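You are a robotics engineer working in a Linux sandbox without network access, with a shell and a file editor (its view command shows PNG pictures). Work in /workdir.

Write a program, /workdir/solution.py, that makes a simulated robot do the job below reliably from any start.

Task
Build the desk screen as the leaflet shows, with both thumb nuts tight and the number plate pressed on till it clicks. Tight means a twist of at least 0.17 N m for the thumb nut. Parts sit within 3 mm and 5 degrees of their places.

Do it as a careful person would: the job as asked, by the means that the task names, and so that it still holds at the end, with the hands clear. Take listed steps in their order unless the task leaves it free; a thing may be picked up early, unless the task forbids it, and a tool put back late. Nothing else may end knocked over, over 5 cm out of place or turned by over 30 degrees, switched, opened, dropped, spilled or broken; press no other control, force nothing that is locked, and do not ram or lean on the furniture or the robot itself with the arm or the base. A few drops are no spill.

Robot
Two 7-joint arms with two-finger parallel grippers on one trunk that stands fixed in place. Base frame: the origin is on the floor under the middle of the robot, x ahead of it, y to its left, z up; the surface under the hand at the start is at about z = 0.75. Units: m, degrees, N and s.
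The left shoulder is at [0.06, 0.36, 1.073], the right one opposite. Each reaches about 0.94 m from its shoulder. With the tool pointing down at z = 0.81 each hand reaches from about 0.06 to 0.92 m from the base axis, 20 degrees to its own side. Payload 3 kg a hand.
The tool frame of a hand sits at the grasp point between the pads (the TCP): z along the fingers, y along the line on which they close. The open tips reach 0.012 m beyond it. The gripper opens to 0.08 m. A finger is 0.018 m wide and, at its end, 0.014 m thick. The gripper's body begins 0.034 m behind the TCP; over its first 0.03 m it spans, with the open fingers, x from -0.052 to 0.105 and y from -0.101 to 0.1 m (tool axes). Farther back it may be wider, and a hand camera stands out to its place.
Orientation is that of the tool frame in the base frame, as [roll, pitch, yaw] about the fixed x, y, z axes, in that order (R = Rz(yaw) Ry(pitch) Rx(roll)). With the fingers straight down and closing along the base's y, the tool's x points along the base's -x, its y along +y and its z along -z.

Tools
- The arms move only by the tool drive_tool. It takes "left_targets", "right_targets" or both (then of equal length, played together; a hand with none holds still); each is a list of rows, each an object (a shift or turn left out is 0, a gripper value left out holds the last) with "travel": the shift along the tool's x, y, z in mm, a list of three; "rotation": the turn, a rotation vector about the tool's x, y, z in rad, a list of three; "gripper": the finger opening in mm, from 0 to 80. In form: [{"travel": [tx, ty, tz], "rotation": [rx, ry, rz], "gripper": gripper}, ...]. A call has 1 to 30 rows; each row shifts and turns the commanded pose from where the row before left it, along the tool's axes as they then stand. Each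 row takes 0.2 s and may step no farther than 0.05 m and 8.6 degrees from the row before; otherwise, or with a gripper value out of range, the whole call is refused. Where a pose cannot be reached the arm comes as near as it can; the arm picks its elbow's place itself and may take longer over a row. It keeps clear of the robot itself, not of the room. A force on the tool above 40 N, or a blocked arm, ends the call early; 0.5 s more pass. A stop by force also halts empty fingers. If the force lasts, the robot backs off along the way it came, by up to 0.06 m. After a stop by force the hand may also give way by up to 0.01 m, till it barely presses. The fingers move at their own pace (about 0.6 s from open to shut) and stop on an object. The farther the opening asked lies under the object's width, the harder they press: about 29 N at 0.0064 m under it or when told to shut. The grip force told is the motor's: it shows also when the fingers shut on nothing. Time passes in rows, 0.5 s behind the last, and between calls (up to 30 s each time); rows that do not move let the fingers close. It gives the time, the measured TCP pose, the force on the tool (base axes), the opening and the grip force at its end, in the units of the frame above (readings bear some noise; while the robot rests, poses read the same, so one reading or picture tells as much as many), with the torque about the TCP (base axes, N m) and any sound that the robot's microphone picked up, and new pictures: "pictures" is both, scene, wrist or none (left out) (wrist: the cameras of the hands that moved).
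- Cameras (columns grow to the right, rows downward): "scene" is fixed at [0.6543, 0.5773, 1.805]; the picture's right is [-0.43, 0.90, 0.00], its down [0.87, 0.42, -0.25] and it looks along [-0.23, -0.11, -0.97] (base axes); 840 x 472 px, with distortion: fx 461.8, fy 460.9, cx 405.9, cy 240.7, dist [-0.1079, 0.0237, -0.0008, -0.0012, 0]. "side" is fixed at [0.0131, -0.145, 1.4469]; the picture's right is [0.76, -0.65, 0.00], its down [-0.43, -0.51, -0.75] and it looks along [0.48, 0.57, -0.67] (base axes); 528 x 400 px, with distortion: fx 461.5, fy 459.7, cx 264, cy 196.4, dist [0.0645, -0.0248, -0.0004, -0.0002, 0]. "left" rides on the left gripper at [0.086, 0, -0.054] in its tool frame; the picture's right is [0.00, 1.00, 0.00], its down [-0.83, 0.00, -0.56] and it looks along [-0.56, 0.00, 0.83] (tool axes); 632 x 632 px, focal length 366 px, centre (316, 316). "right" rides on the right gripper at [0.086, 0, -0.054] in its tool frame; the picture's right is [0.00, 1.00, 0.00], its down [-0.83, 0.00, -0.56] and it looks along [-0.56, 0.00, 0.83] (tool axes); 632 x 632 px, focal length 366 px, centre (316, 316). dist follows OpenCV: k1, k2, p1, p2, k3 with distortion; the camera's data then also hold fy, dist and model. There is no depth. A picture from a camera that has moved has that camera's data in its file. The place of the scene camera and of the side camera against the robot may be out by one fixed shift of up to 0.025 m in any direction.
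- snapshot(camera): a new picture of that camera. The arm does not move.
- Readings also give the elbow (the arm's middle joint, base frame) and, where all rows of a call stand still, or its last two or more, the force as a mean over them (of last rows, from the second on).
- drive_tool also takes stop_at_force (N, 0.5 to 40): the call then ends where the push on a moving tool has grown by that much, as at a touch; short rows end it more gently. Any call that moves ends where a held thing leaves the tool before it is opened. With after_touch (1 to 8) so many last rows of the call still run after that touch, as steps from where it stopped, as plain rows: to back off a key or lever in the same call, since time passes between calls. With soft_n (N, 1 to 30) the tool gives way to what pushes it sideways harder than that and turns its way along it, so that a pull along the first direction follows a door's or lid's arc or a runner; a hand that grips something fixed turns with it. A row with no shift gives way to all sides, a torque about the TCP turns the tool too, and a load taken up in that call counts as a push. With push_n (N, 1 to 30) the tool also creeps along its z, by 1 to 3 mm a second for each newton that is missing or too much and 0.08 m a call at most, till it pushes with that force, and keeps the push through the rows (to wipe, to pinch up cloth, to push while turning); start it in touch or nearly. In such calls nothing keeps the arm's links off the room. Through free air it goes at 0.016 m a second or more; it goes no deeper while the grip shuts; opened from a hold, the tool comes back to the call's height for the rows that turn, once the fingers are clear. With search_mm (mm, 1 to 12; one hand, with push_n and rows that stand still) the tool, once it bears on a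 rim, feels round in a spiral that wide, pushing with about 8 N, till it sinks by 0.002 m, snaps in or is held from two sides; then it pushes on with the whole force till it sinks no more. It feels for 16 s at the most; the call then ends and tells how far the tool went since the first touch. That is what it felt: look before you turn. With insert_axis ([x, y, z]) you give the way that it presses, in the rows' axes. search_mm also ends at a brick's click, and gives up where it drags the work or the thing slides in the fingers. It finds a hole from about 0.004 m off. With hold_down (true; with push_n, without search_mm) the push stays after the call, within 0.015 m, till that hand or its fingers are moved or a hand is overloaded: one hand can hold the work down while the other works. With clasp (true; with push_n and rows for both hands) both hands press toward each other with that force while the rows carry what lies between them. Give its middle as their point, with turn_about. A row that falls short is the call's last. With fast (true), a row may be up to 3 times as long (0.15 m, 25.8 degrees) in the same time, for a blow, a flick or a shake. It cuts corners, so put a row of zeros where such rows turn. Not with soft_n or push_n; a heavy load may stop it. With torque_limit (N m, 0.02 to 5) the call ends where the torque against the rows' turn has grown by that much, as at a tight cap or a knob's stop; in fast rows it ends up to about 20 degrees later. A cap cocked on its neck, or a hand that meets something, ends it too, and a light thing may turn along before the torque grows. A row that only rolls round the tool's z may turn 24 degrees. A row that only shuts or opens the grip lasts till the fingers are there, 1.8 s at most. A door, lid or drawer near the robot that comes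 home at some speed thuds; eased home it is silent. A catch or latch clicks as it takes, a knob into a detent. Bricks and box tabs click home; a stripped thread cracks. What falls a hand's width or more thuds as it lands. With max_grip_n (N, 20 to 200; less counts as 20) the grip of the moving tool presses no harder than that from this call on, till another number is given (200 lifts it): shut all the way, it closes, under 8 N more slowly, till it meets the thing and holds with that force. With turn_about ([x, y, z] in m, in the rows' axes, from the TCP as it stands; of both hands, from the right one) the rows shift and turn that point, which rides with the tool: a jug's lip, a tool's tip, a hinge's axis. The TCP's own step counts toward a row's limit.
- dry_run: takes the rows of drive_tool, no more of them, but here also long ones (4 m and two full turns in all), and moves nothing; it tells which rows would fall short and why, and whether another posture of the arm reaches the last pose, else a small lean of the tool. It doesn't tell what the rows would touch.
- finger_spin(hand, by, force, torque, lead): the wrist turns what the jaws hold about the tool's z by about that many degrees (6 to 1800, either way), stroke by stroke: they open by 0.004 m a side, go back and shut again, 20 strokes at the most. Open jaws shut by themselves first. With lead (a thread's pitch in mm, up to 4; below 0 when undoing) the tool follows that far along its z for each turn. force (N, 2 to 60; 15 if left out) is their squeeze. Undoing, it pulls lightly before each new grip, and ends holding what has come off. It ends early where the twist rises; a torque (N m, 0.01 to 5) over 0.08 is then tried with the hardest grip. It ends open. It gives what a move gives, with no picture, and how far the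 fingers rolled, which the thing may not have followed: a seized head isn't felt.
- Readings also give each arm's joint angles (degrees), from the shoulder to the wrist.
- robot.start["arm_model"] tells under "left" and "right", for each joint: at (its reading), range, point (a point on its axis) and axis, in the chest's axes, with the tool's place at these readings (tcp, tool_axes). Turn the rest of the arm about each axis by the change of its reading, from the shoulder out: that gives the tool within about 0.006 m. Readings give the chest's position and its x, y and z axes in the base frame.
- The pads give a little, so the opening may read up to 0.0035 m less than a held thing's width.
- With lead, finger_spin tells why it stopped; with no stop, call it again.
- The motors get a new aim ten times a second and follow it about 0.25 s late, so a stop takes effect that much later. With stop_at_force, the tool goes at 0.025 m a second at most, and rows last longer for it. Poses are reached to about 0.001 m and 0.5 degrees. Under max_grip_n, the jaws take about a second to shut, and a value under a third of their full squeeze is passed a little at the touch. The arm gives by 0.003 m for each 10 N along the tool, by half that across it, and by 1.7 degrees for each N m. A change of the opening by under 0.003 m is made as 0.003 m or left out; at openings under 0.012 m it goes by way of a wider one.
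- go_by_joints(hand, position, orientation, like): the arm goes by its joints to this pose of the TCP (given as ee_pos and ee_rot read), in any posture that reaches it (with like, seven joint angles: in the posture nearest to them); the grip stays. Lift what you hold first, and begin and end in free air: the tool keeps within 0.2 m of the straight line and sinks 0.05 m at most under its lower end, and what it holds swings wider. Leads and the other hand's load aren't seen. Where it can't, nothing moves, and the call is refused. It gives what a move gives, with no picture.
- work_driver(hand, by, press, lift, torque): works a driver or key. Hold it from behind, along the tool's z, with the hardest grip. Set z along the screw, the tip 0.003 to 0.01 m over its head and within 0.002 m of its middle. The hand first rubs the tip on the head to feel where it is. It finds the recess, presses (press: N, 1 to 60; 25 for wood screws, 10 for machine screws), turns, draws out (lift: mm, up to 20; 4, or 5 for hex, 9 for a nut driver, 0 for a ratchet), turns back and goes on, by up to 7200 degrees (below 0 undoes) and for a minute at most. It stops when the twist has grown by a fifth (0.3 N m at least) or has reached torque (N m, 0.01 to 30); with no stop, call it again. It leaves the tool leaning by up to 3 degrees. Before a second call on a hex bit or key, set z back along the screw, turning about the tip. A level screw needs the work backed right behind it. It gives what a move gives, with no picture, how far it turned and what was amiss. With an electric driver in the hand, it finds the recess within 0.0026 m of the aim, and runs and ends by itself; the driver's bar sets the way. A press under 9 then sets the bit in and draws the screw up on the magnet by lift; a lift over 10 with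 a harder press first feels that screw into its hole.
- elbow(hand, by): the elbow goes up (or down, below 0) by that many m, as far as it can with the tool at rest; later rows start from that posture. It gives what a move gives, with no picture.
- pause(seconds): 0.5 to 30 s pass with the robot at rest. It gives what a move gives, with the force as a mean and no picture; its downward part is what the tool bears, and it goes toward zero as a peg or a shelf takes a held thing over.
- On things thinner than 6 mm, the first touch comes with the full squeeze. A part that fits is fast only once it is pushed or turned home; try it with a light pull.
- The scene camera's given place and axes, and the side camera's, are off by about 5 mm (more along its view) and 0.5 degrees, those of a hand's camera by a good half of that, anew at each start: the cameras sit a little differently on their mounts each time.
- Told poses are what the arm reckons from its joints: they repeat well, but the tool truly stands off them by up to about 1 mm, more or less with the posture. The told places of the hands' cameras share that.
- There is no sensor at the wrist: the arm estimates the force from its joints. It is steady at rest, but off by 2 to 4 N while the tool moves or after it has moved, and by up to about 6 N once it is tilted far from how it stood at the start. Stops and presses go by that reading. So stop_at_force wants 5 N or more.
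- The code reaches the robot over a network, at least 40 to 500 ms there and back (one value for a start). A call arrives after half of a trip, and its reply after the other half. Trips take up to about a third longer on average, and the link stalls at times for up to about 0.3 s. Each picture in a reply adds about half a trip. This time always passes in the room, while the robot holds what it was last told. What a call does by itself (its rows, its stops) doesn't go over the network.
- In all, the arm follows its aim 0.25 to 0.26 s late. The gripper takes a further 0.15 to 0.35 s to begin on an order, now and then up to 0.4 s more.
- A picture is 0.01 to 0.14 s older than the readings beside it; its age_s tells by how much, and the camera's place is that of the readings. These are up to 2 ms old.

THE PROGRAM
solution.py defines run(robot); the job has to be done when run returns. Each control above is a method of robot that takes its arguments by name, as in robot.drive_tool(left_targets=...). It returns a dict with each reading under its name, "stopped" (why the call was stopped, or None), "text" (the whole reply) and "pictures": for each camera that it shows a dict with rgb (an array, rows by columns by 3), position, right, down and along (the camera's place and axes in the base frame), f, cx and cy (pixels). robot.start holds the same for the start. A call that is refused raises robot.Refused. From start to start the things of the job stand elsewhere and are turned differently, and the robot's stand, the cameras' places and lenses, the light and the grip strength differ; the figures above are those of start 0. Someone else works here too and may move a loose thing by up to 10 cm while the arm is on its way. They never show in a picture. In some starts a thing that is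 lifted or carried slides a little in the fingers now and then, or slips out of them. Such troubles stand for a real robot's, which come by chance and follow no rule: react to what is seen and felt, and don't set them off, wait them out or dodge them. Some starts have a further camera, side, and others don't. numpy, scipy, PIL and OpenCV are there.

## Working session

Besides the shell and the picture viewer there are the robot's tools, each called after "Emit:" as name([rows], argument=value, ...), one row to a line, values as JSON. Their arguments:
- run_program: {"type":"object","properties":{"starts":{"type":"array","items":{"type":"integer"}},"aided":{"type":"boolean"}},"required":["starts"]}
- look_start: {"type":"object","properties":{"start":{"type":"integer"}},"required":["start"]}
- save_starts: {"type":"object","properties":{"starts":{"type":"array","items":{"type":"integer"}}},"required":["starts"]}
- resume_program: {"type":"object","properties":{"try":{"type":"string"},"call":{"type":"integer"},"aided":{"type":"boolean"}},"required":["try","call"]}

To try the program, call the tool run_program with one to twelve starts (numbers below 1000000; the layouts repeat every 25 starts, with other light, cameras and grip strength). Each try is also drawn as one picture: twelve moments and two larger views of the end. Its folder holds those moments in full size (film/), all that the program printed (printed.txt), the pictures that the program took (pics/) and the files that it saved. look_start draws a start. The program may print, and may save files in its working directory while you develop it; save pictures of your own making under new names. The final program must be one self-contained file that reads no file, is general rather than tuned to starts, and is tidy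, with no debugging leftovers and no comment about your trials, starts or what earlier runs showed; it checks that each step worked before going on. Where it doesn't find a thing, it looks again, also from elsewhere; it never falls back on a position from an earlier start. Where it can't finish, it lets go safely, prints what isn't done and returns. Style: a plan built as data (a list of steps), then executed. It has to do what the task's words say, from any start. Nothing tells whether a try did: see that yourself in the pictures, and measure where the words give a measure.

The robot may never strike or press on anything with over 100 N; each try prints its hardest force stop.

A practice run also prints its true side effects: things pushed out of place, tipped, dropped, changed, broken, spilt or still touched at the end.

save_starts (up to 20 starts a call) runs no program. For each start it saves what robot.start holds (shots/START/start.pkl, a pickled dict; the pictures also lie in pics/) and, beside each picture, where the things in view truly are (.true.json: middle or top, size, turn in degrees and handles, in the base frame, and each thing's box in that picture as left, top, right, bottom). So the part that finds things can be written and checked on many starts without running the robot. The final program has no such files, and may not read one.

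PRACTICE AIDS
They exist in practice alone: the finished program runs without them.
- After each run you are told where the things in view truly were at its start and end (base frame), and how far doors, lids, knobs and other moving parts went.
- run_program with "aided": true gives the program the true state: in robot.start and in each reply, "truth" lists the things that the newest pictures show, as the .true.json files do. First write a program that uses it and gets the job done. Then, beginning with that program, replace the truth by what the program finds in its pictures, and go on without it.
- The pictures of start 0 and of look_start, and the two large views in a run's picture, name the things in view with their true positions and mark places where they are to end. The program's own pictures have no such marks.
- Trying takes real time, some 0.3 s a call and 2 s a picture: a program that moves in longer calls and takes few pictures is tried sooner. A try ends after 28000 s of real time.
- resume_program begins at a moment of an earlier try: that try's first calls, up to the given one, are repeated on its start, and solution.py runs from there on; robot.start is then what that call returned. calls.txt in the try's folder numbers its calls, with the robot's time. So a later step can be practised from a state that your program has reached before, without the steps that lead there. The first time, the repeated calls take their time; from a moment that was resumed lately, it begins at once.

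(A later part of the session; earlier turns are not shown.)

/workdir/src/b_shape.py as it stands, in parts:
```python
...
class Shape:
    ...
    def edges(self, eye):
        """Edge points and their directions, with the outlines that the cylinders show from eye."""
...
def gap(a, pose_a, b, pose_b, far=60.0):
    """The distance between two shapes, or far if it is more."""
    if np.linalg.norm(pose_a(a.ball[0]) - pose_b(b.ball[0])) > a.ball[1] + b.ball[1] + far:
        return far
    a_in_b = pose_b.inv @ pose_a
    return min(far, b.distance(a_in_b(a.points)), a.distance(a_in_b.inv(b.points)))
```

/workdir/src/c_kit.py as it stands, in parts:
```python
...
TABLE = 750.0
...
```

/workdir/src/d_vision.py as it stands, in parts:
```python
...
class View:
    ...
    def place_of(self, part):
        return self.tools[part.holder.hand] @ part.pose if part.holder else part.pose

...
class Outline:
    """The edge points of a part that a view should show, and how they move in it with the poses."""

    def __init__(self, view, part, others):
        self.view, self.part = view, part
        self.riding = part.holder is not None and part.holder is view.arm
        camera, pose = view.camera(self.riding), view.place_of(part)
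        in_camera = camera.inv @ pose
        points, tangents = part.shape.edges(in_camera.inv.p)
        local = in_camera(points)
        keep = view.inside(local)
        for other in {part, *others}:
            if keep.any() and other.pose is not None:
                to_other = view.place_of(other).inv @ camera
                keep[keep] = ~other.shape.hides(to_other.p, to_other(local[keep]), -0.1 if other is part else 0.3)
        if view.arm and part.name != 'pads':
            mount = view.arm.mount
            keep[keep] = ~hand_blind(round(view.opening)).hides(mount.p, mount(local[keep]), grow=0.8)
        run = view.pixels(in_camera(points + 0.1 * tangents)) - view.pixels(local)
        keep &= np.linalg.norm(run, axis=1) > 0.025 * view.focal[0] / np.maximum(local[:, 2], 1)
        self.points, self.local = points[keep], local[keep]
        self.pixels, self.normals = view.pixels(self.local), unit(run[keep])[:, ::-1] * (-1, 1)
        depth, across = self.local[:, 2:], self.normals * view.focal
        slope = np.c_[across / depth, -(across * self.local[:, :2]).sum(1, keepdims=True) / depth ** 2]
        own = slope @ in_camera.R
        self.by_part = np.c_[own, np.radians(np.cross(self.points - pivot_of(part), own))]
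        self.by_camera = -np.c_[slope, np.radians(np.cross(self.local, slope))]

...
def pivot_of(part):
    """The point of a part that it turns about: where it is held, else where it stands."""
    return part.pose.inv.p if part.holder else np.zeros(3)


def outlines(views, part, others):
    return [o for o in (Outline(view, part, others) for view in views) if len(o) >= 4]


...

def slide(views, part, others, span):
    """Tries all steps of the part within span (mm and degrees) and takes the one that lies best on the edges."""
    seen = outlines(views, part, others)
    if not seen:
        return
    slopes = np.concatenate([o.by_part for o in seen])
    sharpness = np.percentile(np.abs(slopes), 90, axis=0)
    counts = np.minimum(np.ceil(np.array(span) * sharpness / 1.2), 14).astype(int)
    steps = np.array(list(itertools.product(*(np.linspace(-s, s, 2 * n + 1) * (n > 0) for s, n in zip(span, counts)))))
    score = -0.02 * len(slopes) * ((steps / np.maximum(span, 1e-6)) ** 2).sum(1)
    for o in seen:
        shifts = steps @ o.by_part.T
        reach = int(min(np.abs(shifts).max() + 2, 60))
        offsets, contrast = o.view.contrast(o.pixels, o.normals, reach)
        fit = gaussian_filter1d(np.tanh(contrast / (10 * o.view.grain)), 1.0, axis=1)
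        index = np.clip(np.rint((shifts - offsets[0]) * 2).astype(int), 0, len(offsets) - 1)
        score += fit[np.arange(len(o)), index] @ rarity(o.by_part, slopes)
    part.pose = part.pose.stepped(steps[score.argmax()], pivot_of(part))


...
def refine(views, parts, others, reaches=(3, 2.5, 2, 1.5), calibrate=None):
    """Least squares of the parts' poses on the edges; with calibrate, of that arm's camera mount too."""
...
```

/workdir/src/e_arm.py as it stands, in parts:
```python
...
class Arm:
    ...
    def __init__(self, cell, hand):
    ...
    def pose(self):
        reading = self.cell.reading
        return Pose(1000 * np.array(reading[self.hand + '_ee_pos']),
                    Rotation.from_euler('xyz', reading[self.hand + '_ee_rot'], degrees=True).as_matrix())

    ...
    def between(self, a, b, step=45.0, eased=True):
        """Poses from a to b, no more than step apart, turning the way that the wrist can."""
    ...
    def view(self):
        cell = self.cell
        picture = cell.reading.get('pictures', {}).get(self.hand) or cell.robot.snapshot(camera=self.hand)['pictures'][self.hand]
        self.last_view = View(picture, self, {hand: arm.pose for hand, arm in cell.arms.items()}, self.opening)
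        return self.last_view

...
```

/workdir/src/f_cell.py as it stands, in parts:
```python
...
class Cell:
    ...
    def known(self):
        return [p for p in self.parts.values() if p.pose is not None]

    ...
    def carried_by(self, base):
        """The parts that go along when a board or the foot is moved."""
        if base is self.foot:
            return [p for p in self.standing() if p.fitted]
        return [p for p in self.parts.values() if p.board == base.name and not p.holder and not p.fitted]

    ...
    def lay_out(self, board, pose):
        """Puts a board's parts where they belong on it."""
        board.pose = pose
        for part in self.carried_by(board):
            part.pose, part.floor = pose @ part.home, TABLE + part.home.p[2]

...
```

```bash
cd /workdir && cat src/e_arm.py src/f_cell.py
```

```text
# ---------------------------------------------------------------- moving

class Trouble(Exception):
    """Something did not go as planned."""


def heading(tool):
    """The tool's turn about the vertical: 0 where its camera looks ahead."""
    return np.degrees(np.arctan2(-tool.R[0, 1], tool.R[1, 1]))


def pointing(yaw, pitch=0.0):
    """Fingers down, turned by yaw; pitch turns the camera's view farther downward."""
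    return turn(EZ, yaw) @ turn(EY, pitch) @ DOWN.R


class Arm:
    """One arm: its readings, its reach and its moves."""

    CRUISE = TABLE + 265
    MARGIN = 18.0

    def __init__(self, cell, hand):
        self.cell, self.hand = cell, hand
        self.side = 1 if hand == 'left' else -1
        self.shoulder = vec(60, 360 * self.side, 1073)
        self.parking = Pose((345, 500 * self.side, 1150), pointing(0))
        self.mount, self.calibrated, self.last_view = CAMERA, False, None
        self.held = None
        self.aim, self.readings_of_aim = self.pose, 0

    @property
    def pose(self):
        reading = self.cell.reading
        return Pose(1000 * np.array(reading[self.hand + '_ee_pos']),
                    Rotation.from_euler('xyz', reading[self.hand + '_ee_rot'], degrees=True).as_matrix())

    @property
    def opening(self):
        return 1000 * self.cell.reading[self.hand + '_grip_width']

    @property
    def force(self):
        return np.array(self.cell.reading[self.hand + '_force'])

    def bearing(self, point):
        return np.degrees(np.arctan2(point[1] - self.shoulder[1], point[0] - self.shoulder[0]))

    def swing(self, tool):
        """The tool's turn against the arm, counted within the range of the last joint."""
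        middle = -45 * self.side
        return middle + wrap(heading(tool) - self.bearing(tool.p) - middle)

    def ease(self, tool):
        """Roughly how many mm a pose lies inside the arm's limits."""
        axis = tool.R[:, 2]
        back = self.shoulder - (tool.p - 207 * axis)
        stretch = np.linalg.norm(back - 88 * unit(back - axis * (back @ axis)))
        return min(715 - stretch, stretch - 200, 2 * (156 - abs(self.swing(tool) + 45 * self.side)))

    def room(self, tool, opening=None, ignore=()):
        """How near the hand and what it holds would come to anything else."""
        bodies = [(hand_shape(round(self.opening if opening is None else opening)), tool)]
        if self.held:
            bodies.append((self.held.shape, tool @ self.held.pose))
        things = [p for p in self.cell.standing() if p not in ignore]
        return min([60.0, *(gap(shape, pose, p.shape, p.pose) for shape, pose in bodies for p in things)])

    def between(self, a, b, step=45.0, eased=True):
        """Poses from a to b, no more than step apart, turning the way that the wrist can."""
        sweep = self.swing(b) + self.bearing(b.p) - self.swing(a) - self.bearing(a.p)
        lean = rotvec(turn(EZ, -sweep) @ b.R @ a.R.T)
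        rows = max(np.linalg.norm(b.p - a.p) / step, (abs(sweep) + np.linalg.norm(lean)) / 8)
        t = np.linspace(0, 1, int(np.ceil(rows * (1.5 if eased else 1) + 1e-6)) + 1)[1:]
        return [Pose(a.p + s * (b.p - a.p), turn(EZ, s * sweep) @ turn(lean, s) @ a.R)
                for s in (t * t * (3 - 2 * t) if eased else t)]

    def call(self, rows, **options):
        """One call of drive_tool; tells why it stopped, if it did."""
        reply = self.cell.note(self.cell.robot.drive_tool(**{self.hand + '_targets': rows}, **options))
        if reply['stopped'] or 'push_n' in options:
            self.aim, self.readings_of_aim = self.pose, 0
        return reply['stopped']

    def follow(self, poses, opening=None, picture=False, **options):
        """Drives through the poses; tells why it stopped short, if it did."""
        rows = []
        for pose in poses:
            step = pose.step_from(self.aim)
            rows.append({'travel': step[:3].tolist(), 'rotation': np.radians(step[3:]).tolist()})
            self.aim = pose
        if opening is not None:
            rows[0]['gripper'] = float(opening)
        for first in range(0, len(rows), 30):
            wanted = {'pictures': 'wrist'} if picture and first + 30 >= len(rows) else {}
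            stopped = self.call(rows[first:first + 30], **options, **wanted)
            if stopped:
                return stopped
        return None

    def glide(self, poses, **options):
        """Drives through free air and comes to rest; the readings there correct the reckoned aim."""
        stopped = self.follow([*poses, poses[-1], poses[-1]], **options)
        if stopped:
            raise Trouble(f'the {self.hand} arm was stopped: {stopped}')
        miss = self.pose.minus(self.aim)
        self.readings_of_aim += 1
        far = np.linalg.norm(miss[:3]) > 2.5
        self.aim = self.aim.nudged(miss * (1 if far else max(0.3, 1 / (self.readings_of_aim + 0.3))))
        if np.linalg.norm(miss[:3]) > 15:
            raise Trouble(f'the {self.hand} arm cannot reach its aim')

    def route(self, goal):
        """The shortest of some ways over or round the things between here and the goal."""
        start = self.aim
        across = goal.p - start.p
        distance, aside = np.linalg.norm(across[:2]), unit(np.cross(EZ, across))
        low = max(start.p[2], goal.p[2], self.CRUISE if distance > 150 and not self.held else 0)
        ways = itertools.product((0, 15, 35, 60, 90, 130, 170, 210, 250), (0, 60, -60, 120, -120, 180, -180))
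        best = None
        for up, out in sorted(ways, key=lambda way: way[0] + 0.5 * abs(way[1])):
            a, b = (p.raised(low + up - p.p[2]) for p in (start, goal))
            level = self.between(a, b, 30)
            shares = [np.linalg.norm(p.p - a.p) / max(distance, 1) for p in level]
            level = [p.shifted(out * np.sin(np.pi * s) * aside) for p, s in zip(level, shares)]
            steps = np.diff([a.p, *(p.p for p in level)], axis=0)
            if np.linalg.norm(steps, axis=1).max() > 48 or any(self.room(p) < self.MARGIN for p in (a, b, *level)):
                continue
            ease = min(map(self.ease, (a, *level)))
            if best is None or ease > best[0]:
                best = ease, [*self.between(start, a), *level, *self.between(b, goal)]
            if ease >= min(5, self.ease(start), self.ease(goal)) - 1:
                break
        if best is None:
            raise Trouble(f'the {self.hand} arm finds no clear way')
        return best[1]

    def travel(self, goal, **options):
        self.cell.make_way(self)
        self.glide(self.route(goal), **options)

    def look(self, goal=None, opening=None):
        """Takes a picture with the hand's camera, from goal or from where it is."""
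        if goal is None:
            self.follow([self.aim], picture=True)
        else:
            self.travel(goal, opening=opening, picture=True)
        return self.view()

    def view(self):
        cell = self.cell
        picture = cell.reading.get('pictures', {}).get(self.hand) or cell.robot.snapshot(camera=self.hand)['pictures'][self.hand]
        self.last_view = View(picture, self, {hand: arm.pose for hand, arm in cell.arms.items()}, self.opening)
        return self.last_view

    def settle(self, goal, points, tolerance, tries=7):
        """Approaches goal from above until those points of the tool frame are, seen from above, where they should be."""
        for attempt in range(tries):
            miss = np.linalg.norm((self.pose(points) - goal(points))[:, :2], axis=1).max()
            if miss < tolerance * (1 + 0.15 * attempt) and abs(self.pose.p[2] - goal.p[2]) < 1:
                return
            detour = goal.nudged(vec(1.5, 1.5, 6, 0.3, 0.3, 0.5) * ((-1) ** attempt, 1, 1, 1, 1, (-1) ** (attempt // 2)))
            self.glide([*self.between(self.aim, detour, 10), detour, goal.raised(3), goal.raised(1), goal])

    def feel(self, goal, force=7.0, **options):
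        """Goes straight to goal, slowly over the last mm; tells whether it met something on the way."""
        length = np.linalg.norm(goal.p - self.aim.p)
        near = goal.shifted(unit(self.aim.p - goal.p) * min(4, length))
        poses = [*self.between(self.aim, near, 12, eased=False), *self.between(near, goal, 1.5, eased=False)]
        return bool(self.follow(poses, stop_at_force=force, **options))

    def grip(self, opening):
        self.call([{'gripper': float(opening)}])


# ---------------------------------------------------------------- the table and what is on it

class Cell:
    """The robot and what it knows of the table."""

    SURE = 0.45

    def __init__(self, robot):
        self.robot, self.reading = robot, robot.start
        self.parts = new_kit()
        self.arms = {hand: Arm(self, hand) for hand in HANDS}
        self.foot = self.parts['foot']
        self.boards = [self.parts['fittings board'], self.parts['panel stand']]

    def note(self, reply):
        self.reading = reply
        return reply

    def known(self):
        return [p for p in self.parts.values() if p.pose is not None]

    def standing(self):
        return [p for p in self.known() if not p.holder]

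    def carried_by(self, base):
        """The parts that go along when a board or the foot is moved."""
        if base is self.foot:
            return [p for p in self.standing() if p.fitted]
        return [p for p in self.parts.values() if p.board == base.name and not p.holder and not p.fitted]

    def base_of(self, part):
        return self.foot if part.fitted else self.parts.get(part.board, part)

    def make_way(self, mover):
        """Parks the other arm."""
        for arm in self.arms.values():
            if arm is not mover and np.linalg.norm(arm.aim.p - arm.parking.p) > 30:
                arm.glide(arm.route(arm.parking))

    def nearest_arm(self, point):
        return min(self.arms.values(), key=lambda arm: np.linalg.norm(point[:2] - arm.shoulder[:2]))

    def overview(self, point, arm=None, yaw=0.0):
        """A picture of the table round a point, from well above."""
        arm = arm or self.nearest_arm(point)
        yaw += arm.bearing(point)
        choices = []
        for pitch, back in ((20, 120), (10, 160), (0, 200), (0, 260), (-10, 320), (20, 40), (30, 0)):
            R = pointing(yaw, pitch)
            camera = vec(*point[:2], TABLE + 410) - turn(EZ, yaw) @ vec(back, 0, 0)
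            choices.append(Pose(camera - R @ CAMERA.p, R))
        return arm.look(max(choices, key=lambda tool: min(arm.ease(tool), 25)), None if arm.held else 80)

    def vantage(self, arm, R, part, spot, height=130.0):
        """A tool pose with the orientation R from which the camera has a near, clear view of a spot on a part."""
        trial = copy.copy(arm.last_view)
        trial.opening = arm.opening if arm.held else 80
        behind = unit(R[:, 0] * (1, 1, 0))
        total = (np.linalg.norm(part.shape.points - spot, axis=1) < 30).sum()
        best = None
        for back, side in itertools.product((25, 65, 110, 160), (0, 45, -45, 80, -80)):
            cost = 0.3 * (back + abs(side))
            if best and cost > best[0]:
                continue
            tool = Pose(part.pose(spot) + height * EZ + back * behind + side * np.cross(EZ, behind) - R @ CAMERA.p, R)
            while arm.room(tool, trial.opening) < arm.MARGIN + 2:
                tool, cost = tool.raised(10), cost + 3
            trial.tools = {**trial.tools, arm.hand: tool}
            shown = (np.linalg.norm(Outline(trial, part, self.known()).points - spot, axis=1) < 30).sum()
            cost += 300 * max(0.0, 0.55 - shown / total) + 10 * max(0.0, 12 - arm.ease(tool))
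            if best is None or cost < best[0]:
                best = cost, tool
        return best[1]

    def lay_out(self, board, pose):
        """Puts a board's parts where they belong on it."""
        board.pose = pose
        for part in self.carried_by(board):
            part.pose, part.floor = pose @ part.home, TABLE + part.home.p[2]

    def weigh_board(self, view, board, guess):
        """Fits a board near a guess and tells how well the picture shows it with its parts."""
        self.lay_out(board, guess)
        slide([view], board, self.known(), (14, 14, 0, 0, 0, 4))
        refine([view], [board], self.known(), (4, 3, 2))
        self.lay_out(board, board.pose)
        marks = [support([view], board, self.known())] * 2
        for part in self.carried_by(board):
            slide([view], part, self.known(), (2.5, 2.5, 0, 0, 0, 0))
            marks.append(support([view], part, self.known()))
        return np.mean(marks)

    def identify_board(self, view, around, boards):
        """Finds which of the boards, if any, a picture shows near a point."""
        places = wooden_boards([view], around - 320, around + 320)
        places = [p for p in places if np.linalg.norm(p[:2] - around) < 160][:1]
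        before = {p: (p.pose, p.floor) for p in self.parts.values()}
        best = self.SURE, before
        for (x, y, yaw), board, flip in itertools.product(places, boards, (0, 180)):
            mark = self.weigh_board(view, board, flat(x, y, TABLE, yaw + flip))
            if mark > best[0]:
                best = mark, {p: (p.pose, p.floor) for p in self.parts.values()}
            self.restore(before)
        self.restore(best[1])
        return best[1] is not before

    @staticmethod
    def restore(state):
        for part, (pose, floor) in state.items():
            part.pose, part.floor = pose, floor

    def identify(self, view, part, floors, around, radius):
        """Searches a picture for a part that stands upright at one of those heights, near a point."""
        before = {p: (p.pose, p.floor) for p in (part, *self.carried_by(part))}
        others = [p for p in self.known() if p not in before]
        best = self.SURE, None, None
        for floor in floors:
            for guess in likely_places(view, part.shape, floor, around, radius):
                part.pose, part.floor = guess, floor
                mark = locate([view], part, others, (5, 4, 0, 0, 0, 1.5))
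                if mark > best[0]:
                    best = mark, part.pose, floor
        self.restore(before)
        if best[1] is not None:
            self.move_to(part, best[1])
            part.floor = best[2]
        return best[1] is not None

    def move_to(self, base, pose):
        """Takes note that a thing stands elsewhere, with all that it carries; a half turn of it looks the same."""
        if base.pose is not None:
            if abs(wrap(pose.yaw - base.pose.yaw)) > 90:
                pose = pose @ flat(0, 0, 0, 180)
            for part in self.carried_by(base):
                part.pose = pose @ base.pose.inv @ part.pose
        base.pose = pose

    def fixed_views(self, reply):
        return [View(picture) for name, picture in reply['pictures'].items() if name not in HANDS]

    def survey(self):
        """Finds both boards and the foot."""
        views = self.fixed_views(self.reading)
        for arm in self.arms.values():
            views.append(arm.view())
            calibrate_by_pads(views[-1])
        for arm in self.arms.values():
            arm.glide(arm.between(arm.aim, arm.aim.raised(max(0, TABLE + 340 - arm.aim.p[2]))))
        for sweep in ([], [(520, 600), (520, -300)], [(650, 150), (400, 150), (520, -650)]):
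            if sweep:
                self.make_way(None)
                views = self.fixed_views(self.robot.snapshot(camera='scene')) + [self.overview(vec(*p)) for p in sweep]
            for x, y, _ in wooden_boards(views, vec(150, -950), vec(1150, 1150))[:3]:
                missing, spot = [b for b in self.boards if b.pose is None], vec(x, y)
                if missing and all(np.linalg.norm(b.pose.p[:2] - spot) > 180 for b in self.boards if b not in missing):
                    self.identify_board(self.overview(spot), spot, missing)
            if all(board.pose is not None for board in self.boards):
                break
        else:
            raise Trouble('the boards with the parts are not to be seen')
        middle = (self.boards[0].pose.p + self.boards[1].pose.p) / 2
        outward = unit(np.cross(self.boards[1].pose.p - middle, EZ))
        for out, yaw in ((0, 0), (120, 0), (-80, 30), (50, -40)):
            spot = middle + out * outward
            if self.identify(self.overview(spot, yaw=yaw), self.foot, [TABLE], spot, 200):
                return
        raise Trouble('the foot is not to be seen')

    def calibrate(self, arm, board):
        """Measures how the camera sits on the hand, from the finger pads and a board seen from three sides."""
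        for _ in range(3):
            parts, views = [board, *self.carried_by(board)], []
            for swing, back in ((-55, 60), (0, 110), (55, 60)):
                choices = []
                for more in (0, 50, 100, 150):
                    R = pointing(arm.bearing(board.pose.p) + swing, 10)
                    camera = board.pose.p + back * unit(R[:, 0] * (1, 1, 0)) + 320 * EZ
                    camera += more * unit((arm.shoulder - camera) * (1, 1, 0))
                    choices.append(Pose(camera - R @ CAMERA.p, R))
                views.append(arm.look(max(choices, key=lambda tool: min(arm.ease(tool), 20)), 80))
            pads = Part('pads', pad_outline(arm.opening), pose=Pose(), holder=arm)
            mount = arm.mount
            for part in parts:
                slide(views, part, self.known(), (3, 3, 0, 0, 0, 0.7))
            refine(views, [*parts, pads], self.known(), (4, 3, 2, 1.5), calibrate=arm)
            if min(support([view], board, self.known()) for view in views) > self.SURE:
                arm.calibrated = True
                return
            arm.mount = mount
            self.search(board)
        raise Trouble(f'the camera of the {arm.hand} hand could not be measured')

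    def search(self, part, arm=None):
        """Looks round for a thing that is not where it was."""
        base = self.base_of(part)
        for yaw in (0, 40, -40):
            around = part.pose.p[:2]
            view = self.overview(around, arm, yaw)
            if base in self.boards:
                found = self.identify_board(view, base.pose.p[:2], [base])
            else:
                found = self.identify(view, base, [base.floor], base.pose.p, 150)
            if found and (part is base or locate([view], part, self.known()) > self.SURE):
                return
            if part is not base and not part.fitted:
                if self.identify(view, part, [part.floor, TABLE], around, 150):
                    part.board = None
                    return
        raise Trouble(f'the {part.name} is not to be seen')

    def study(self, arm, R, sights):
        """Measures parts from near by. sights: pairs of a part and the spot on it that matters."""
        for _ in range(3):
            views = [arm.look(self.vantage(arm, R, part, spot), None if arm.held else 80) for part, spot in sights]
            before = {part: (part.pose, part.floor) for part, _ in sights}
            lost = [p for p in before if locate([v for v, s in zip(views, sights) if s[0] is p], p, self.known()) < self.SURE]
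            if not lost:
                return views[-1]
            self.restore(before)
            was = lost[0].pose
            self.search(lost[0], arm)
            R = turn(EZ, wrap(lost[0].pose.yaw - was.yaw, 180)) @ R
        raise Trouble(f'the {lost[0].name} could not be measured')
```

```bash
cd /workdir && cat src/g_jobs.py dev/hooks.py dev/mk.sh; cat runs/008_start0/printed.txt | head -120
```

```text
# ---------------------------------------------------------------- where the parts belong

def posts_of(cell):
    return cell.parts['inner post'], cell.parts['outer post']


def socket_seat(cell, end):
    return cell.foot.pose @ flat(end * SOCKET_X, 0, SOCKET_FLOOR, 180 if end > 0 else 0)


def span_seat(cell, point, height):
    """The pose midway between the same point of both posts, at a height over the table."""
    a, b = (post.pose(point) for post in posts_of(cell))
    return flat(*(a + b)[:2] / 2, cell.foot.pose.p[2] + height, np.degrees(np.arctan2(b[1] - a[1], b[0] - a[0])))


def grips_of(part):
    """Ways to hold a part, as poses of the tool in the part's frame, each with how much it is disliked."""
    if part.shape is NUT:
        return [(flat(0, 0, part.grasp, yaw) @ DOWN, 0) for yaw in range(0, 360, 15)]
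    ways = [(0, 0)]
    if part.shape in (PIN_BOARD, JOINING_RAIL, PANE):
        ways += itertools.product((-8, 0, 8), (-30, -15, 0, 15, 30))
    return [(Pose((along, 0, part.grasp + 0.15 * abs(pitch)), pointing(yaw, pitch)), abs(pitch) + 0.6 * abs(along))
            for pitch, along in ways for yaw in (0, 180)]


def best_grasp(cell, part, seats, rise):
    """The arm, grip and seat with which a part is picked and placed farthest from the arm's limits."""
    options = []
    for arm, (grip, dislike) in itertools.product(cell.arms.values(), grips_of(part)):
        pick = part.pose @ grip
        first = min(arm.ease(pick), arm.ease(pick.raised(50)), 45)
        for seat in seats:
            place = seat @ grip
            ease = min(first, arm.ease(place), arm.ease(place.raised(rise + 25)))
            awkward = sum(max(0, abs(arm.swing(tool)) - 80) for tool in (pick, place))
            options.append((ease - dislike - 0.2 * awkward, ease, arm, grip, seat))
    options.sort(key=lambda option: -option[0])
    for _, ease, arm, grip, seat in options:
        if arm.room(part.pose @ grip, part.width + 14, ignore=[part]) > 1.2:
            return ease, arm, grip, seat
    raise Trouble(f'there is no room to take the {part.name}')


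def pick(cell, arm, part, grip):
    if not arm.calibrated:
        cell.calibrate(arm, min(cell.boards, key=lambda board: np.linalg.norm(board.pose.p - arm.shoulder)))
    high = part.shape.points[:, 2].max()
    toward = np.sign(grip.R[0, 0]) * (part.shape.points[:, 0].max() if part.shape.ball[1] > 50 and part.shape is not POST else 0)
    cell.study(arm, (part.pose @ grip).R, [(part, vec(toward, 0, min(high, POST_TOP)))])
    tool = part.pose @ grip
    above = tool.raised(high - part.grasp + 25)
    arm.travel(above, opening=part.width + 14)
    arm.settle(above, np.zeros((1, 3)), 0.5)
    if arm.feel(tool, 8):
        raise Trouble(f'the hand met something over the {part.name}')
    arm.grip(0)
    if not -4 < arm.opening - part.width < 2:
        raise Trouble(f'the {part.name} is not in the fingers')
    held = arm.pose.inv @ part.pose
    part.pose, part.holder, arm.held = held, arm, part
    part.pose = grip.inv @ Pose((grip @ held).p * (1, 0, 1))
    arm.feel(arm.aim.raised(25), 15)
    arm.glide(arm.between(arm.aim, arm.aim.raised(20)), picture=True)
    check_grip(cell, arm, arm.view())


def check_grip(cell, arm, view):
    return locate([view], arm.held, cell.known(), (3, 0, 3, 0, 1.5, 0))


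def release(cell, arm):
    part = arm.held
    pose = arm.pose @ part.pose
    arm.grip(part.width + 14)
    part.pose, part.holder, arm.held = pose, None, None
    arm.glide(arm.between(arm.aim, arm.aim.raised(part.shape.points[:, 2].max() - part.grasp + 35), 20))


def hover(cell, arm, seat, height, tips, tolerance):
    part = arm.held
    goal = seat.raised(height) @ part.pose.inv
    check_grip(cell, arm, arm.look(goal))
    goal = seat.raised(height) @ part.pose.inv
    arm.settle(goal, part.pose(tips), tolerance)
    return seat @ part.pose.inv


def stand_post(cell, post, end):
    ease, arm, grip, seat = best_grasp(cell, post, [socket_seat(cell, end)], 35)
    print('grasp', arm.hand, ease)
    pick(cell, arm, post, grip)
    cell.study(arm, (seat @ grip).R, [(cell.foot, vec(end * SOCKET_X, 0, BEAM_TOP))])
    seat = socket_seat(cell, end)
    tool = hover(cell, arm, seat, 36, np.zeros((1, 3)), 0.5)
    arm.feel(tool.raised(22))
    check_grip(cell, arm, arm.look())
    arm.feel(tool.raised(-3))
    check_grip(cell, arm, arm.look())
    print('post bottom', (arm.pose @ post.pose).p, arm.force)
    release(cell, arm)
    post.fitted, post.floor = True, seat.p[2]
    cell.study(arm, arm.aim.R, [(post, vec(0, 0, POST_TOP))])
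    print('post off seat', post.pose.step_from(seat))


def drop_panel(cell, panel, height, entry):
    spot = vec(7, 0, POST_TOP)
    seats = lambda: [span_seat(cell, spot, height) @ flat(0, 0, 0, flip) for flip in (0, 180)]
    ease, arm, grip, seat = best_grasp(cell, panel, seats(), entry)
    print('grasp', arm.hand, ease)
    pick(cell, arm, panel, grip)
    if panel.shape is TOP_RAIL:
        spot = vec(STUD_X, 0, STUD_TOP)
    cell.study(arm, (seat @ grip).R, [(post, spot) for post in posts_of(cell)])
    print('span', np.linalg.norm(posts_of(cell)[0].pose(spot) - posts_of(cell)[1].pose(spot)))
    seat = min(seats(), key=lambda s: abs(wrap(s.yaw - seat.yaw)))
    tool = hover(cell, arm, seat, entry + 6, np.array([(-145, 0, 0), (145, 0, 0)]), 0.5)
    arm.feel(tool.raised(entry - 5))
    check_grip(cell, arm, arm.look())
    arm.feel(tool.raised(-3))
    check_grip(cell, arm, arm.look())
    print('panel bottom', (arm.pose @ panel.pose).p, arm.force)
    release(cell, arm)
    panel.fitted, panel.floor = True, seat.p[2]
    cell.study(arm, arm.aim.R, [(panel, vec(np.sign(grip.R[0, 0]) * 130, 0, panel.shape.points[:, 2].max()))])
    print('panel off seat', panel.pose.step_from(seat))


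def run(robot):
    cell = Cell(robot)
    cell.survey()
    a, b = posts_of(cell)
    end = max(BOTH, key=lambda e: min(best_grasp(cell, a, [socket_seat(cell, e)], 35)[0], best_grasp(cell, b, [socket_seat(cell, -e)], 35)[0]))
    stand_post(cell, a, end)
    stand_post(cell, b, -end)
    drop_panel(cell, cell.parts['pin board'], 38, 166)
    drop_panel(cell, cell.parts['joining rail'], 132, 66)
    drop_panel(cell, cell.parts['frosted pane'], 146, 58)
    drop_panel(cell, cell.parts['top rail'], 204, 19)


# ======== DEV HOOKS
import pickle, time
np.set_printoptions(precision=2, suppress=True, linewidth=220)
DEV = {'n': 0, 'cell': None, 'save': True}
def clock(): return f"[{DEV['cell'].reading['clock']:6.1f} #{DEV.get('calls',0)}]" if DEV['cell'] else ''
def fmt(p): return f'{p.p} y{p.yaw:.2f} t{p.tilt:.2f}'
def _wrap(obj, name, after):
    orig = getattr(obj, name) if not isinstance(obj, dict) else obj[name]
    def f(*a, **k):
        r = orig(*a, **k); after(r, *a, **k); return r
    if isinstance(obj, dict): obj[name] = f
    else: setattr(obj, name, f)
def _init(r, self, robot):
    DEV['cell'] = self
_wrap(Cell, '__init__', _init)
def _note(r, self, reply):
    DEV['calls'] = DEV.get('calls', 0) + 1
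    extra = [l for l in reply['text'].split('\n') if not l.startswith(('left_', 'right_', 'chest', 'clock', 'left joints', 'right joints', 'truth'))]
    if extra: print(clock(), 'TEXT', ' | '.join(extra)[:420], *[(h[0], self.arms[h].pose.p, self.arms[h].force) for h in HANDS if self.arms[h].held])
    if reply.get('truth'):
        for o in reply['truth']:
            if 'size' not in o: continue
            old = DEV.setdefault('truth', {}).setdefault(o['name'], [])
            c = np.array(o['centre']) * 1000
            if not any(np.linalg.norm(c - x) < 2.5 for x in old):
                old.append(c)
                if DEV['calls'] > 1: print(clock(), 'truth', o['name'], c, o['yaw'], o['tilt'])
_wrap(Cell, 'note', _note)
def _view(r, self):
    DEV['n'] += 1; r.id = DEV['n']
    c = self.cell
    state = {n: (None if p.pose is None else (p.pose.p, p.pose.R), p.floor, p.holder.hand if p.holder else None, p.fitted, p.board) for n, p in c.parts.items()}
    pic = c.reading.get('pictures', {}).get(self.hand)
    if pic is not None and DEV['save']:
        cv2.imwrite(f'v{r.id:03d}.png', pic['rgb'][:, :, ::-1])
        pickle.dump({'pic': {k: v for k, v in pic.items() if k != 'rgb'}, 'hand': self.hand, 'tools': {h: (t.p, t.R) for h, t in r.tools.items()}, 'opening': r.opening, 'mount': (self.mount.p, self.mount.R), 'state': state, 'truth': c.reading.get('truth')}, open(f'v{r.id:03d}.pkl', 'wb'))
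_wrap(Arm, 'view', _view)
_locate = locate
def locate(views, part, others, *a, **k):
    was = part.pose; r = _locate(views, part, others, *a, **k)
    print(clock(), 'locate', part.name, 'HELD' if part.holder else '', [v.id for v in views], f'q{r:.2f}', 'moved', part.pose.step_from(was, pivot_of(part)), fmt(part.pose))
    return r
_wrap(Cell, 'weigh_board', lambda r, self, view, board, guess: print(clock(), 'weigh', board.name, view.id, f'q{r:.2f}', fmt(board.pose)))
_wrap(Cell, 'calibrate', lambda r, self, arm, board: print(clock(), 'calibrated', arm.hand, arm.mount.step_from(CAMERA)))
_wrap(Arm, 'grip', lambda r, self, opening: print(clock(), 'grip', opening, self.opening, self.cell.reading[self.hand + '_finger_force'], self.force))
_wrap(Arm, 'feel', lambda r, self, goal, *a, **k: print(clock(), 'feel', r, 'miss', self.pose.minus(goal), 'F', self.force, 'T', self.cell.reading[self.hand + '_ft_torque'], 'q', np.round(self.cell.reading[self.hand + '_joint angles']).astype(int)))
_wrap(Arm, 'settle', lambda r, self, goal, points, *a, **k: print(clock(), 'settle', (self.pose(points) - goal(points)).ravel()))
_trouble = Trouble.__init__
def _tr(self, *a): print(clock(), 'TROUBLE', type(self).__name__, *a); _trouble(self, *a)
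Trouble.__init__ = _tr
#!/bin/bash
# mk.sh [final | extra dev files]
cd /workdir
if [ "$1" = final ]; then cat src/*.py > solution.py; else cat src/*.py dev/hooks.py "$@" > solution.py; fi
python3 -m py_compile solution.py && wc -l solution.py
[  15.3 #5] weigh fittings board 3 q0.46 [468.64 168.33 750.13] y-2.59 t0.01
[  15.3 #5] weigh fittings board 3 q0.41 [468.16 157.71 749.9 ] y177.40 t0.00
[  15.3 #5] weigh panel stand 3 q0.35 [472.98 168.15 750.37] y-2.58 t0.00
[  15.3 #5] weigh panel stand 3 q0.44 [463.33 157.93 750.  ] y177.40 t0.00
[  22.2 #6] truth screen leaflet [754. 690. 883.] -91.0 0
[  23.2 #7] weigh panel stand 4 q0.85 [463.03 792.19 750.14] y11.26 t0.00
[  23.2 #7] weigh panel stand 4 q0.55 [463.06 792.18 750.11] y-168.78 t0.00
[  27.6 #8] locate foot  [5] q0.79 moved [ 0.69 -0.64  0.45 -0.01 -0.01 -0.17] [498.73 480.56 750.45] y60.58 t0.01
[  27.6 #8] locate foot  [5] q0.44 moved [ 1.41 -0.73  0.27 -0.   -0.   -0.03] [513.25 470.98 750.27] y54.26 t0.00
[  27.6 #8] locate foot  [5] q0.25 moved [ 1.02 -1.5  -0.05 -0.01  0.   -0.16] [505.64 492.43 749.95] y60.58 t0.01
[  27.6 #8] locate foot  [5] q0.33 moved [ 2.77 -0.25 -0.25 -0.01 -0.   -0.19] [493.41 470.56 749.75] y60.55 t0.01
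grasp left 45
[  46.6 #12] weigh fittings board 9 q0.45 [468.43 168.22 750.33] y-2.56 t0.00
[  46.6 #12] weigh fittings board 9 q0.39 [467.89 157.65 750.06] y177.38 t0.00
[  58.5 #15] calibrated left [-2.9  -0.88 -3.99 -0.15  0.04 -0.04]
[  65.2 #16] locate inner post  [13] q0.36 moved [-4.32 -0.19  0.08  0.09  0.3  -0.51] [501.43 210.8  753.67] y-93.19 t0.10
[  70.5 #17] weigh fittings board 14 q0.91 [468.11 157.71 750.08] y-2.69 t0.00
[  70.5 #17] weigh fittings board 14 q0.43 [468.13 157.72 750.06] y177.31 t0.00
[  70.5 #17] locate inner post  [14] q0.86 moved [ 0.05  0.4  -0.04  0.05  0.03  0.04] [500.59 201.18 754.04] y-92.65 t0.06
[  76.0 #18] locate inner post  [15] q0.77 moved [-0.7   0.27  0.86 -0.03  0.1   0.53] [500.89 201.87 754.9 ] y-92.12 t0.13
[  79.0 #19] settle [0.4  0.14 0.2 ]
[  82.1 #20] feel False miss [ 0.4   0.44 -0.4   0.16 -0.18 -0.08] F [-0.9  0.4  0.7] T [0.07, -0.14, 0.0] q [  1  -2  19 142   0  39 -73]
[  83.3 #21] grip 0 21.9 29.1 [-0.8  0.6  0.9]
[  85.3 #22] truth grooved post [501. 202. 887.] -92.0 0
[  85.3 #22] feel False miss [-0.    0.84 -0.1   0.16 -0.18 -0.08] F [ 0.3  0.5 -2.4] T [-0.03, 0.03, -0.07] q [  1  -5  19 141   2  43 -74]
[  86.4 #23] truth grooved post [501. 201. 907.] -92.0 0
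[  86.4 #23] locate inner post HELD [16] q0.93 moved [-0.65 -0.    0.04 -0.14 -0.31  0.11] [ -1.37  -0.47 185.65] y179.89 t179.66
[  93.2 #24] truth grooved post [525. 365. 906.] 60.0 0
[  94.6 #25] TEXT stops so far: 1, the hardest at 80 N | stopped in row 5 (left hand): the force on the tool passed its limit at 80 N (the readings are from after the stop); the commanded pose is now the measured one ('l', array([528.8, 365.2, 931. ]), array([-0.9,  1.2,  2.2]))
[  94.6 #25] truth grooved post [529. 366. 858.] 60.0 0
[  94.6 #25] TROUBLE Trouble the left arm was stopped: stopped in row 5 (left hand): the force on the tool passed its limit at 80 N (the readings are from after the stop); the commanded pose is now the measured one
Traceback (most recent call last):
  File "solution.py", line 1099, in run
    stand_post(cell, a, end)
    ~~~~~~~~~~^^^^^^^^^^^^^^
  File "solution.py", line 1057, in stand_post
    cell.study(arm, (seat @ grip).R, [(cell.foot, vec(end * SOCKET_X, 0, BEAM_TOP))])
    ~~~~~~~~~~^^^^^^^^^^^^^^^^^^^^^^^^^^^^^^^^^^^^^^^^^^^^^^^^^^^^^^^^^^^^^^^^^^^^^^^
  File "solution.py", line 952, in study
    views = [arm.look(self.vantage(arm, R, part, spot), None if arm.held else 80) for part, spot in sights]
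             ~~~~~~~~^^^^^^^^^^^^^^^^^^^^^^^^^^^^^^^^^^^^^^^^^^^^^^^^^^^^^^^^^^^^
  File "solution.py", line 710, in look
    self.travel(goal, opening=opening, picture=True)
    ~~~~~~~~~~~^^^^^^^^^^^^^^^^^^^^^^^^^^^^^^^^^^^^^
  File "solution.py", line 703, in travel
    self.glide(self.route(goal), **options)
    ~~~~~~~~~~^^^^^^^^^^^^^^^^^^^^^^^^^^^^^
  File "solution.py", line 668, in glide
    raise Trouble(f'the {self.hand} arm was stopped: {stopped}')
<run_path>.Trouble: the left arm was stopped: stopped in row 5 (left hand): the force on the tool passed its limit at 80 N (the readings are from after the stop); the commanded pose is now the measured one
```

```bash
cd /workdir && ls runs/008_start0 runs/008_start0/* | head -80 && cat dev/mos.py dev/crop.py dev/t_vis.py && python3 dev/mos.py dev/m.png 3 -r -s0.9 runs/008_start0/v003.png runs/008_start0/v005.png runs/008_start0/v009.png runs/008_start0/v014.png runs/008_start0/v015.png runs/008_start0/v016.png
```

```text
runs/008_start0/calls.txt
runs/008_start0/film.png
runs/008_start0/printed.txt
runs/008_start0/solution.py
runs/008_start0/v001.pkl
runs/008_start0/v001.png
runs/008_start0/v002.pkl
runs/008_start0/v002.png
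runs/008_start0/v003.pkl
runs/008_start0/v003.png
runs/008_start0/v004.pkl
runs/008_start0/v004.png
runs/008_start0/v005.pkl
runs/008_start0/v005.png
runs/008_start0/v006.pkl
runs/008_start0/v006.png
runs/008_start0/v007.pkl
runs/008_start0/v007.png
runs/008_start0/v008.pkl
runs/008_start0/v008.png
runs/008_start0/v009.pkl
runs/008_start0/v009.png
runs/008_start0/v010.pkl
runs/008_start0/v010.png
runs/008_start0/v011.pkl
runs/008_start0/v011.png
runs/008_start0/v012.pkl
runs/008_start0/v012.png
runs/008_start0/v013.pkl
runs/008_start0/v013.png
runs/008_start0/v014.pkl
runs/008_start0/v014.png
runs/008_start0/v015.pkl
runs/008_start0/v015.png
runs/008_start0/v016.pkl
runs/008_start0/v016.png

runs/008_start0:
calls.txt
film
film.png
pics
printed.txt
solution.py
v001.pkl
v001.png
v002.pkl
v002.png
v003.pkl
v003.png
v004.pkl
v004.png
v005.pkl
v005.png
v006.pkl
v006.png
v007.pkl
v007.png
v008.pkl
v008.png
v009.pkl
v009.png
v010.pkl
v010.png
v011.pkl
v011.png
v012.pkl
v012.png
v013.pkl
v013.png
v014.pkl
v014.png
v015.pkl
v015.png
v016.pkl
v016.png

runs/008_start0/film:
00_0s.png
01_9s.png
import sys,cv2,numpy as np
# usage: mos.py out cols files...   (wrist pictures are turned by 180 degrees with -r)
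a=sys.argv[1:]; rot='-r' in a; a=[x for x in a if x!='-r']
sc=1.0
for x in list(a):
    if x.startswith('-s'): sc=float(x[2:]); a.remove(x)
out,cols,fs=a[0],int(a[1]),a[2:]
ims=[cv2.imread(f) for f in fs]
if rot: ims=[i[::-1,::-1].copy() for i in ims]
if sc!=1: ims=[cv2.resize(i,None,fx=sc,fy=sc,interpolation=cv2.INTER_AREA if sc<1 else cv2.INTER_CUBIC) for i in ims]
H=max(i.shape[0] for i in ims);W=max(i.shape[1] for i in ims)
rows=-(-len(ims)//cols)
M=np.zeros((rows*H,cols*W,3),np.uint8)
for k,(i,f) in enumerate(zip(ims,fs)):
    cv2.putText(i,f.split('/')[-1][:-4],(4,16),0,0.5,(0,255,255),1)
    M[k//cols*H:k//cols*H+i.shape[0],k%cols*W:k%cols*W+i.shape[1]]=i
cv2.imwrite(out,M)
import sys,cv2,numpy as np
# crop.py out cols size scale file:cx:cy ...  (centre in the 180-degree-turned picture)
out,cols,size,sc=sys.argv[1],int(sys.argv[2]),int(sys.argv[3]),float(sys.argv[4])
ims=[]
for a in sys.argv[5:]:
    p=a.split(':'); im=cv2.imread(p[0])[::-1,::-1]
    cx,cy=(int(p[1]),int(p[2])) if len(p)>1 else (316,316)
    im=cv2.copyMakeBorder(im,size,size,size,size,0)
    c=im[cy+size-size//2:cy+size+size//2,cx+size-size//2:cx+size+size//2].astype(np.float32)
    c=np.clip(c*230/max(1,np.percentile(c,99.7)),0,255).astype(np.uint8)
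    c=cv2.resize(c,None,fx=sc,fy=sc,interpolation=cv2.INTER_CUBIC)
    cv2.putText(c,p[0].split('/')[-1][:-4],(4,16),0,0.5,(0,255,255),1); ims.append(c)
while len(ims)%cols: ims.append(ims[0]*0)
cv2.imwrite(out,np.vstack([np.hstack(ims[i:i+cols]) for i in range(0,len(ims),cols)]))
import sys,glob,pickle,json,time
for f in 'a_geom b_shape c_kit d_vision'.split(): exec(open(f'/workdir/src/{f}.py').read())
np.set_printoptions(precision=2,suppress=True,linewidth=200)
class A:
    def __init__(s,h): s.hand=h; s.mount=CAMERA
def tools(d): return {h:Pose(np.array(d[h+'_ee_pos'])*1000,Rotation.from_euler('xyz',d[h+'_ee_rot'],degrees=True).as_matrix()) for h in HANDS}
for s in range(15):
    d=pickle.load(open(f'shots/{s}/start.pkl','rb')); T={}
    for f in glob.glob(f'shots/{s}/pics/*.true.json'):
        for o in json.load(open(f))['things']: T[o['name']]=o
    vs={}
    t=time.time(); out=''
    for c,p in d['pictures'].items():
        if c in HANDS:
            a=A(c); vs[c]=View(p,a,tools(d),d[c+'_grip_width']*1000); q=calibrate_by_pads(vs[c]); out+=f' {c[0]} {a.mount.step_from(CAMERA)} q{q:.2f} g{vs[c].grain:.1f}'
        else: vs[c]=View(p)
    t1=time.time()
    B=wooden_boards(list(vs.values()),vec(50,-950),vec(1200,1150))
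    err=[min([(np.round(np.hypot(b[0]-T[n]['centre'][0]*1e3,b[1]-T[n]['centre'][1]*1e3)),wrap(b[2]-T[n]['yaw']-90,180)) for b in B[:2]]) for n in('fittings board','panel stand') if n in T]
    t2=time.time()
    F=T['screen foot']; c=np.array(F['centre'])*1e3
    L=likely_places(vs['scene'],FOOT,TABLE,c+(40,-30,0),200)
    print(s,out,len(B),np.array(err).ravel(),'foot',np.array([(np.linalg.norm((l.p-c)[:2]),wrap(l.yaw-F['yaw'],180)) for l in L[:2]]).ravel().round(),f'{t1-t:.1f} {t2-t1:.1f} {time.time()-t2:.1f}')
```

View /workdir/dev/m.png

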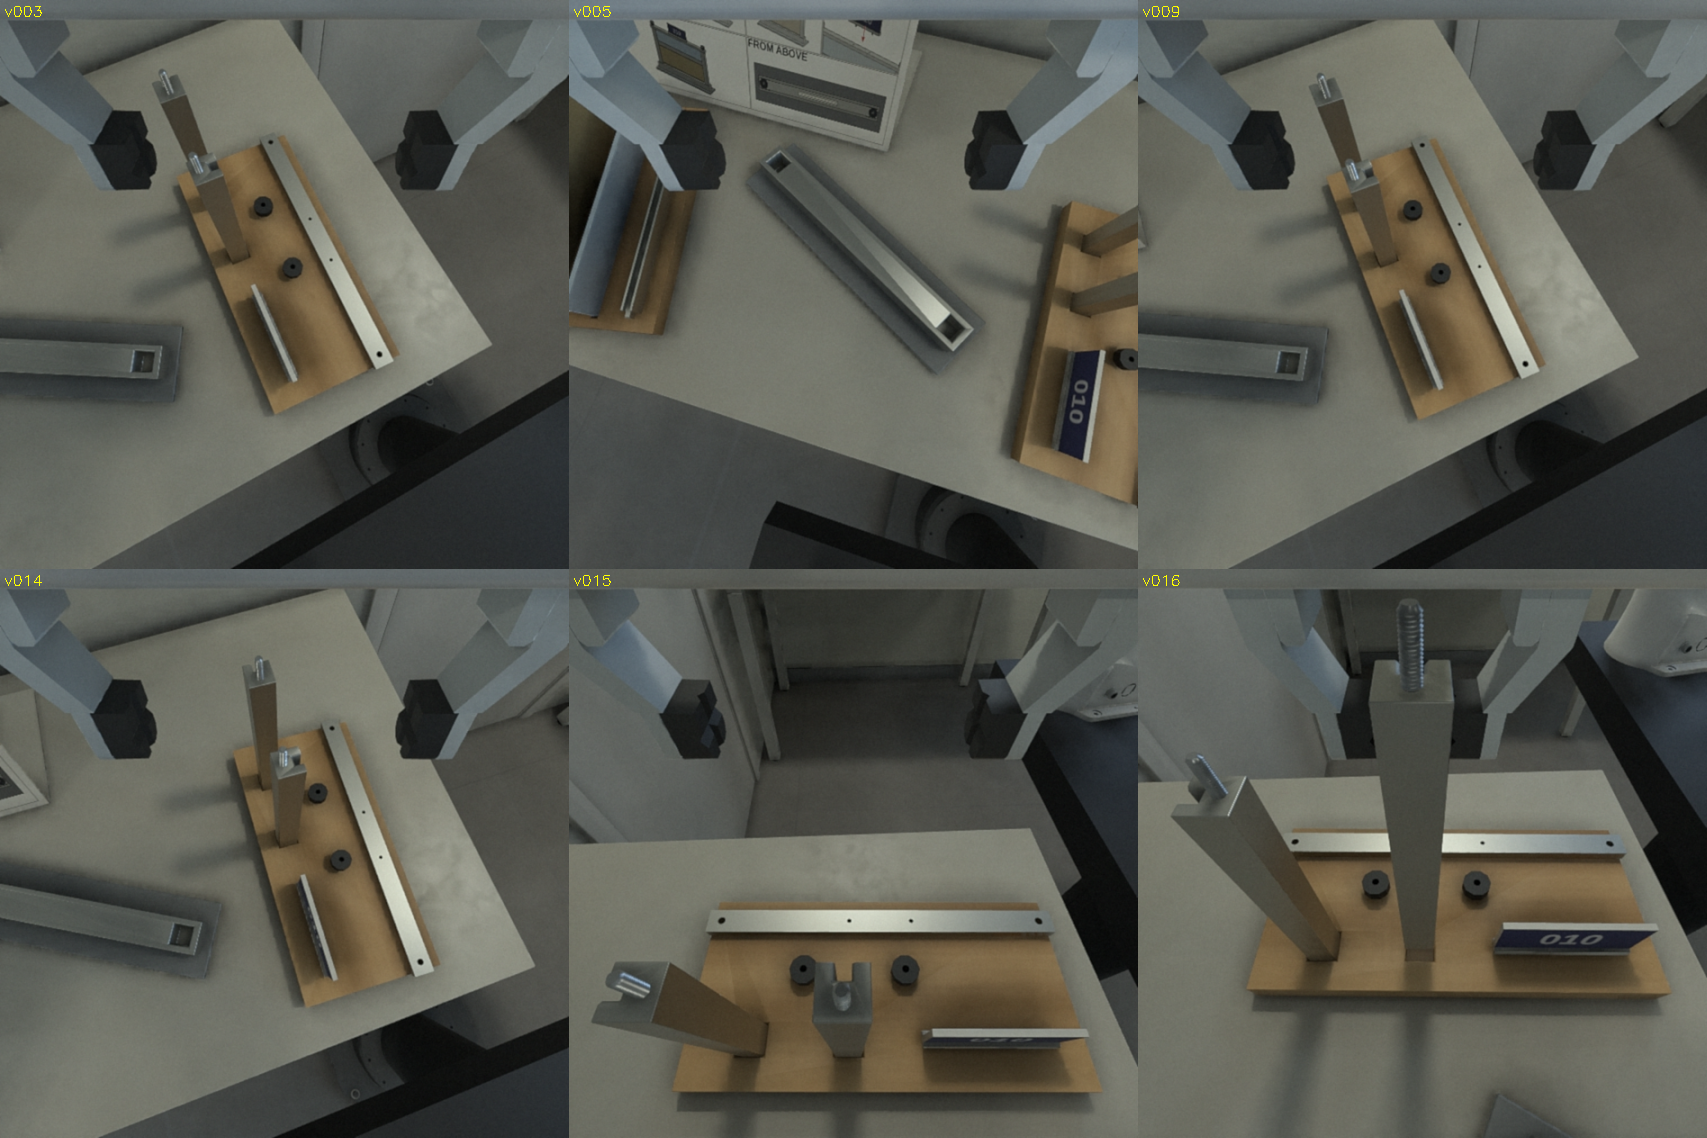

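```bash
cd /workdir && python3 - <<'EOF'
import re
def sub(f,a,b):
    s=open(f).read(); assert s.count(a)==1,(f,a,s.count(a)); open(f,'w').write(s.replace(a,b))
f='src/d_vision.py'
sub(f,'''    def __init__(self, view, part, others):
        self.view, self.part = view, part''','''    def __init__(self, view, part, others, base=None):
        self.view, base = view, base or part''')
sub(f,'''        own = slope @ in_camera.R
        self.by_part = np.c_[own, np.radians(np.cross(self.points - pivot_of(part), own))]''','''        from_camera = view.place_of(base).inv @ camera
        own = slope @ from_camera.R.T
        self.by_part = np.c_[own, np.radians(np.cross(from_camera(self.local) - pivot_of(base), own))]''')
sub(f,'''def outlines(views, part, others):
    return [o for o in (Outline(view, part, others) for view in views) if len(o) >= 4]''','''def outlines(views, part, others, riders=()):
    return [o for o in (Outline(view, p, others, part) for view in views for p in (part, *riders)) if len(o) >= 4]''')
sub(f,'''def slide(views, part, others, span):
    """Tries all steps of the part within span (mm and degrees) and takes the one that lies best on the edges."""
    seen = outlines(views, part, others)''','''def slide(views, part, others, span, riders=()):
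    """Tries all steps of the part within span (mm and degrees) and takes the one that lies best on the edges."""
    seen = outlines(views, part, others, riders)''')
f='src/f_cell.py'
sub(f,'''        slide([view], board, self.known(), (14, 14, 0, 0, 0, 4))
        refine([view], [board], self.known(), (4, 3, 2))''','''        for span in ((14, 14, 0, 0, 0, 4), (3, 3, 0, 0, 0, 1)):
            slide([view], board, self.known(), span, self.carried_by(board))
            self.lay_out(board, board.pose)
        refine([view], [board], self.known(), (3, 2))''')
sub(f,"best = self.SURE, before","best = 0.6, before")
f='src/e_arm.py'
sub(f,'''        return min([60.0, *(gap(shape, pose, p.shape, p.pose) for shape, pose in bodies for p in things)])''','''        lowest = min(pose(shape.points)[:, 2].min() for shape, pose in bodies) - TABLE
        return min([lowest, *(gap(shape, pose, p.shape, p.pose) for shape, pose in bodies for p in things)])''')
sub(f,"best = ease, [*self.between(start, a), *level, *self.between(b, goal)]","best = ease, [*self.between(start, a, 30), *level, *self.between(b, goal, 20)]")
EOF
dev/mk.sh
```

```text
1160 solution.py
```

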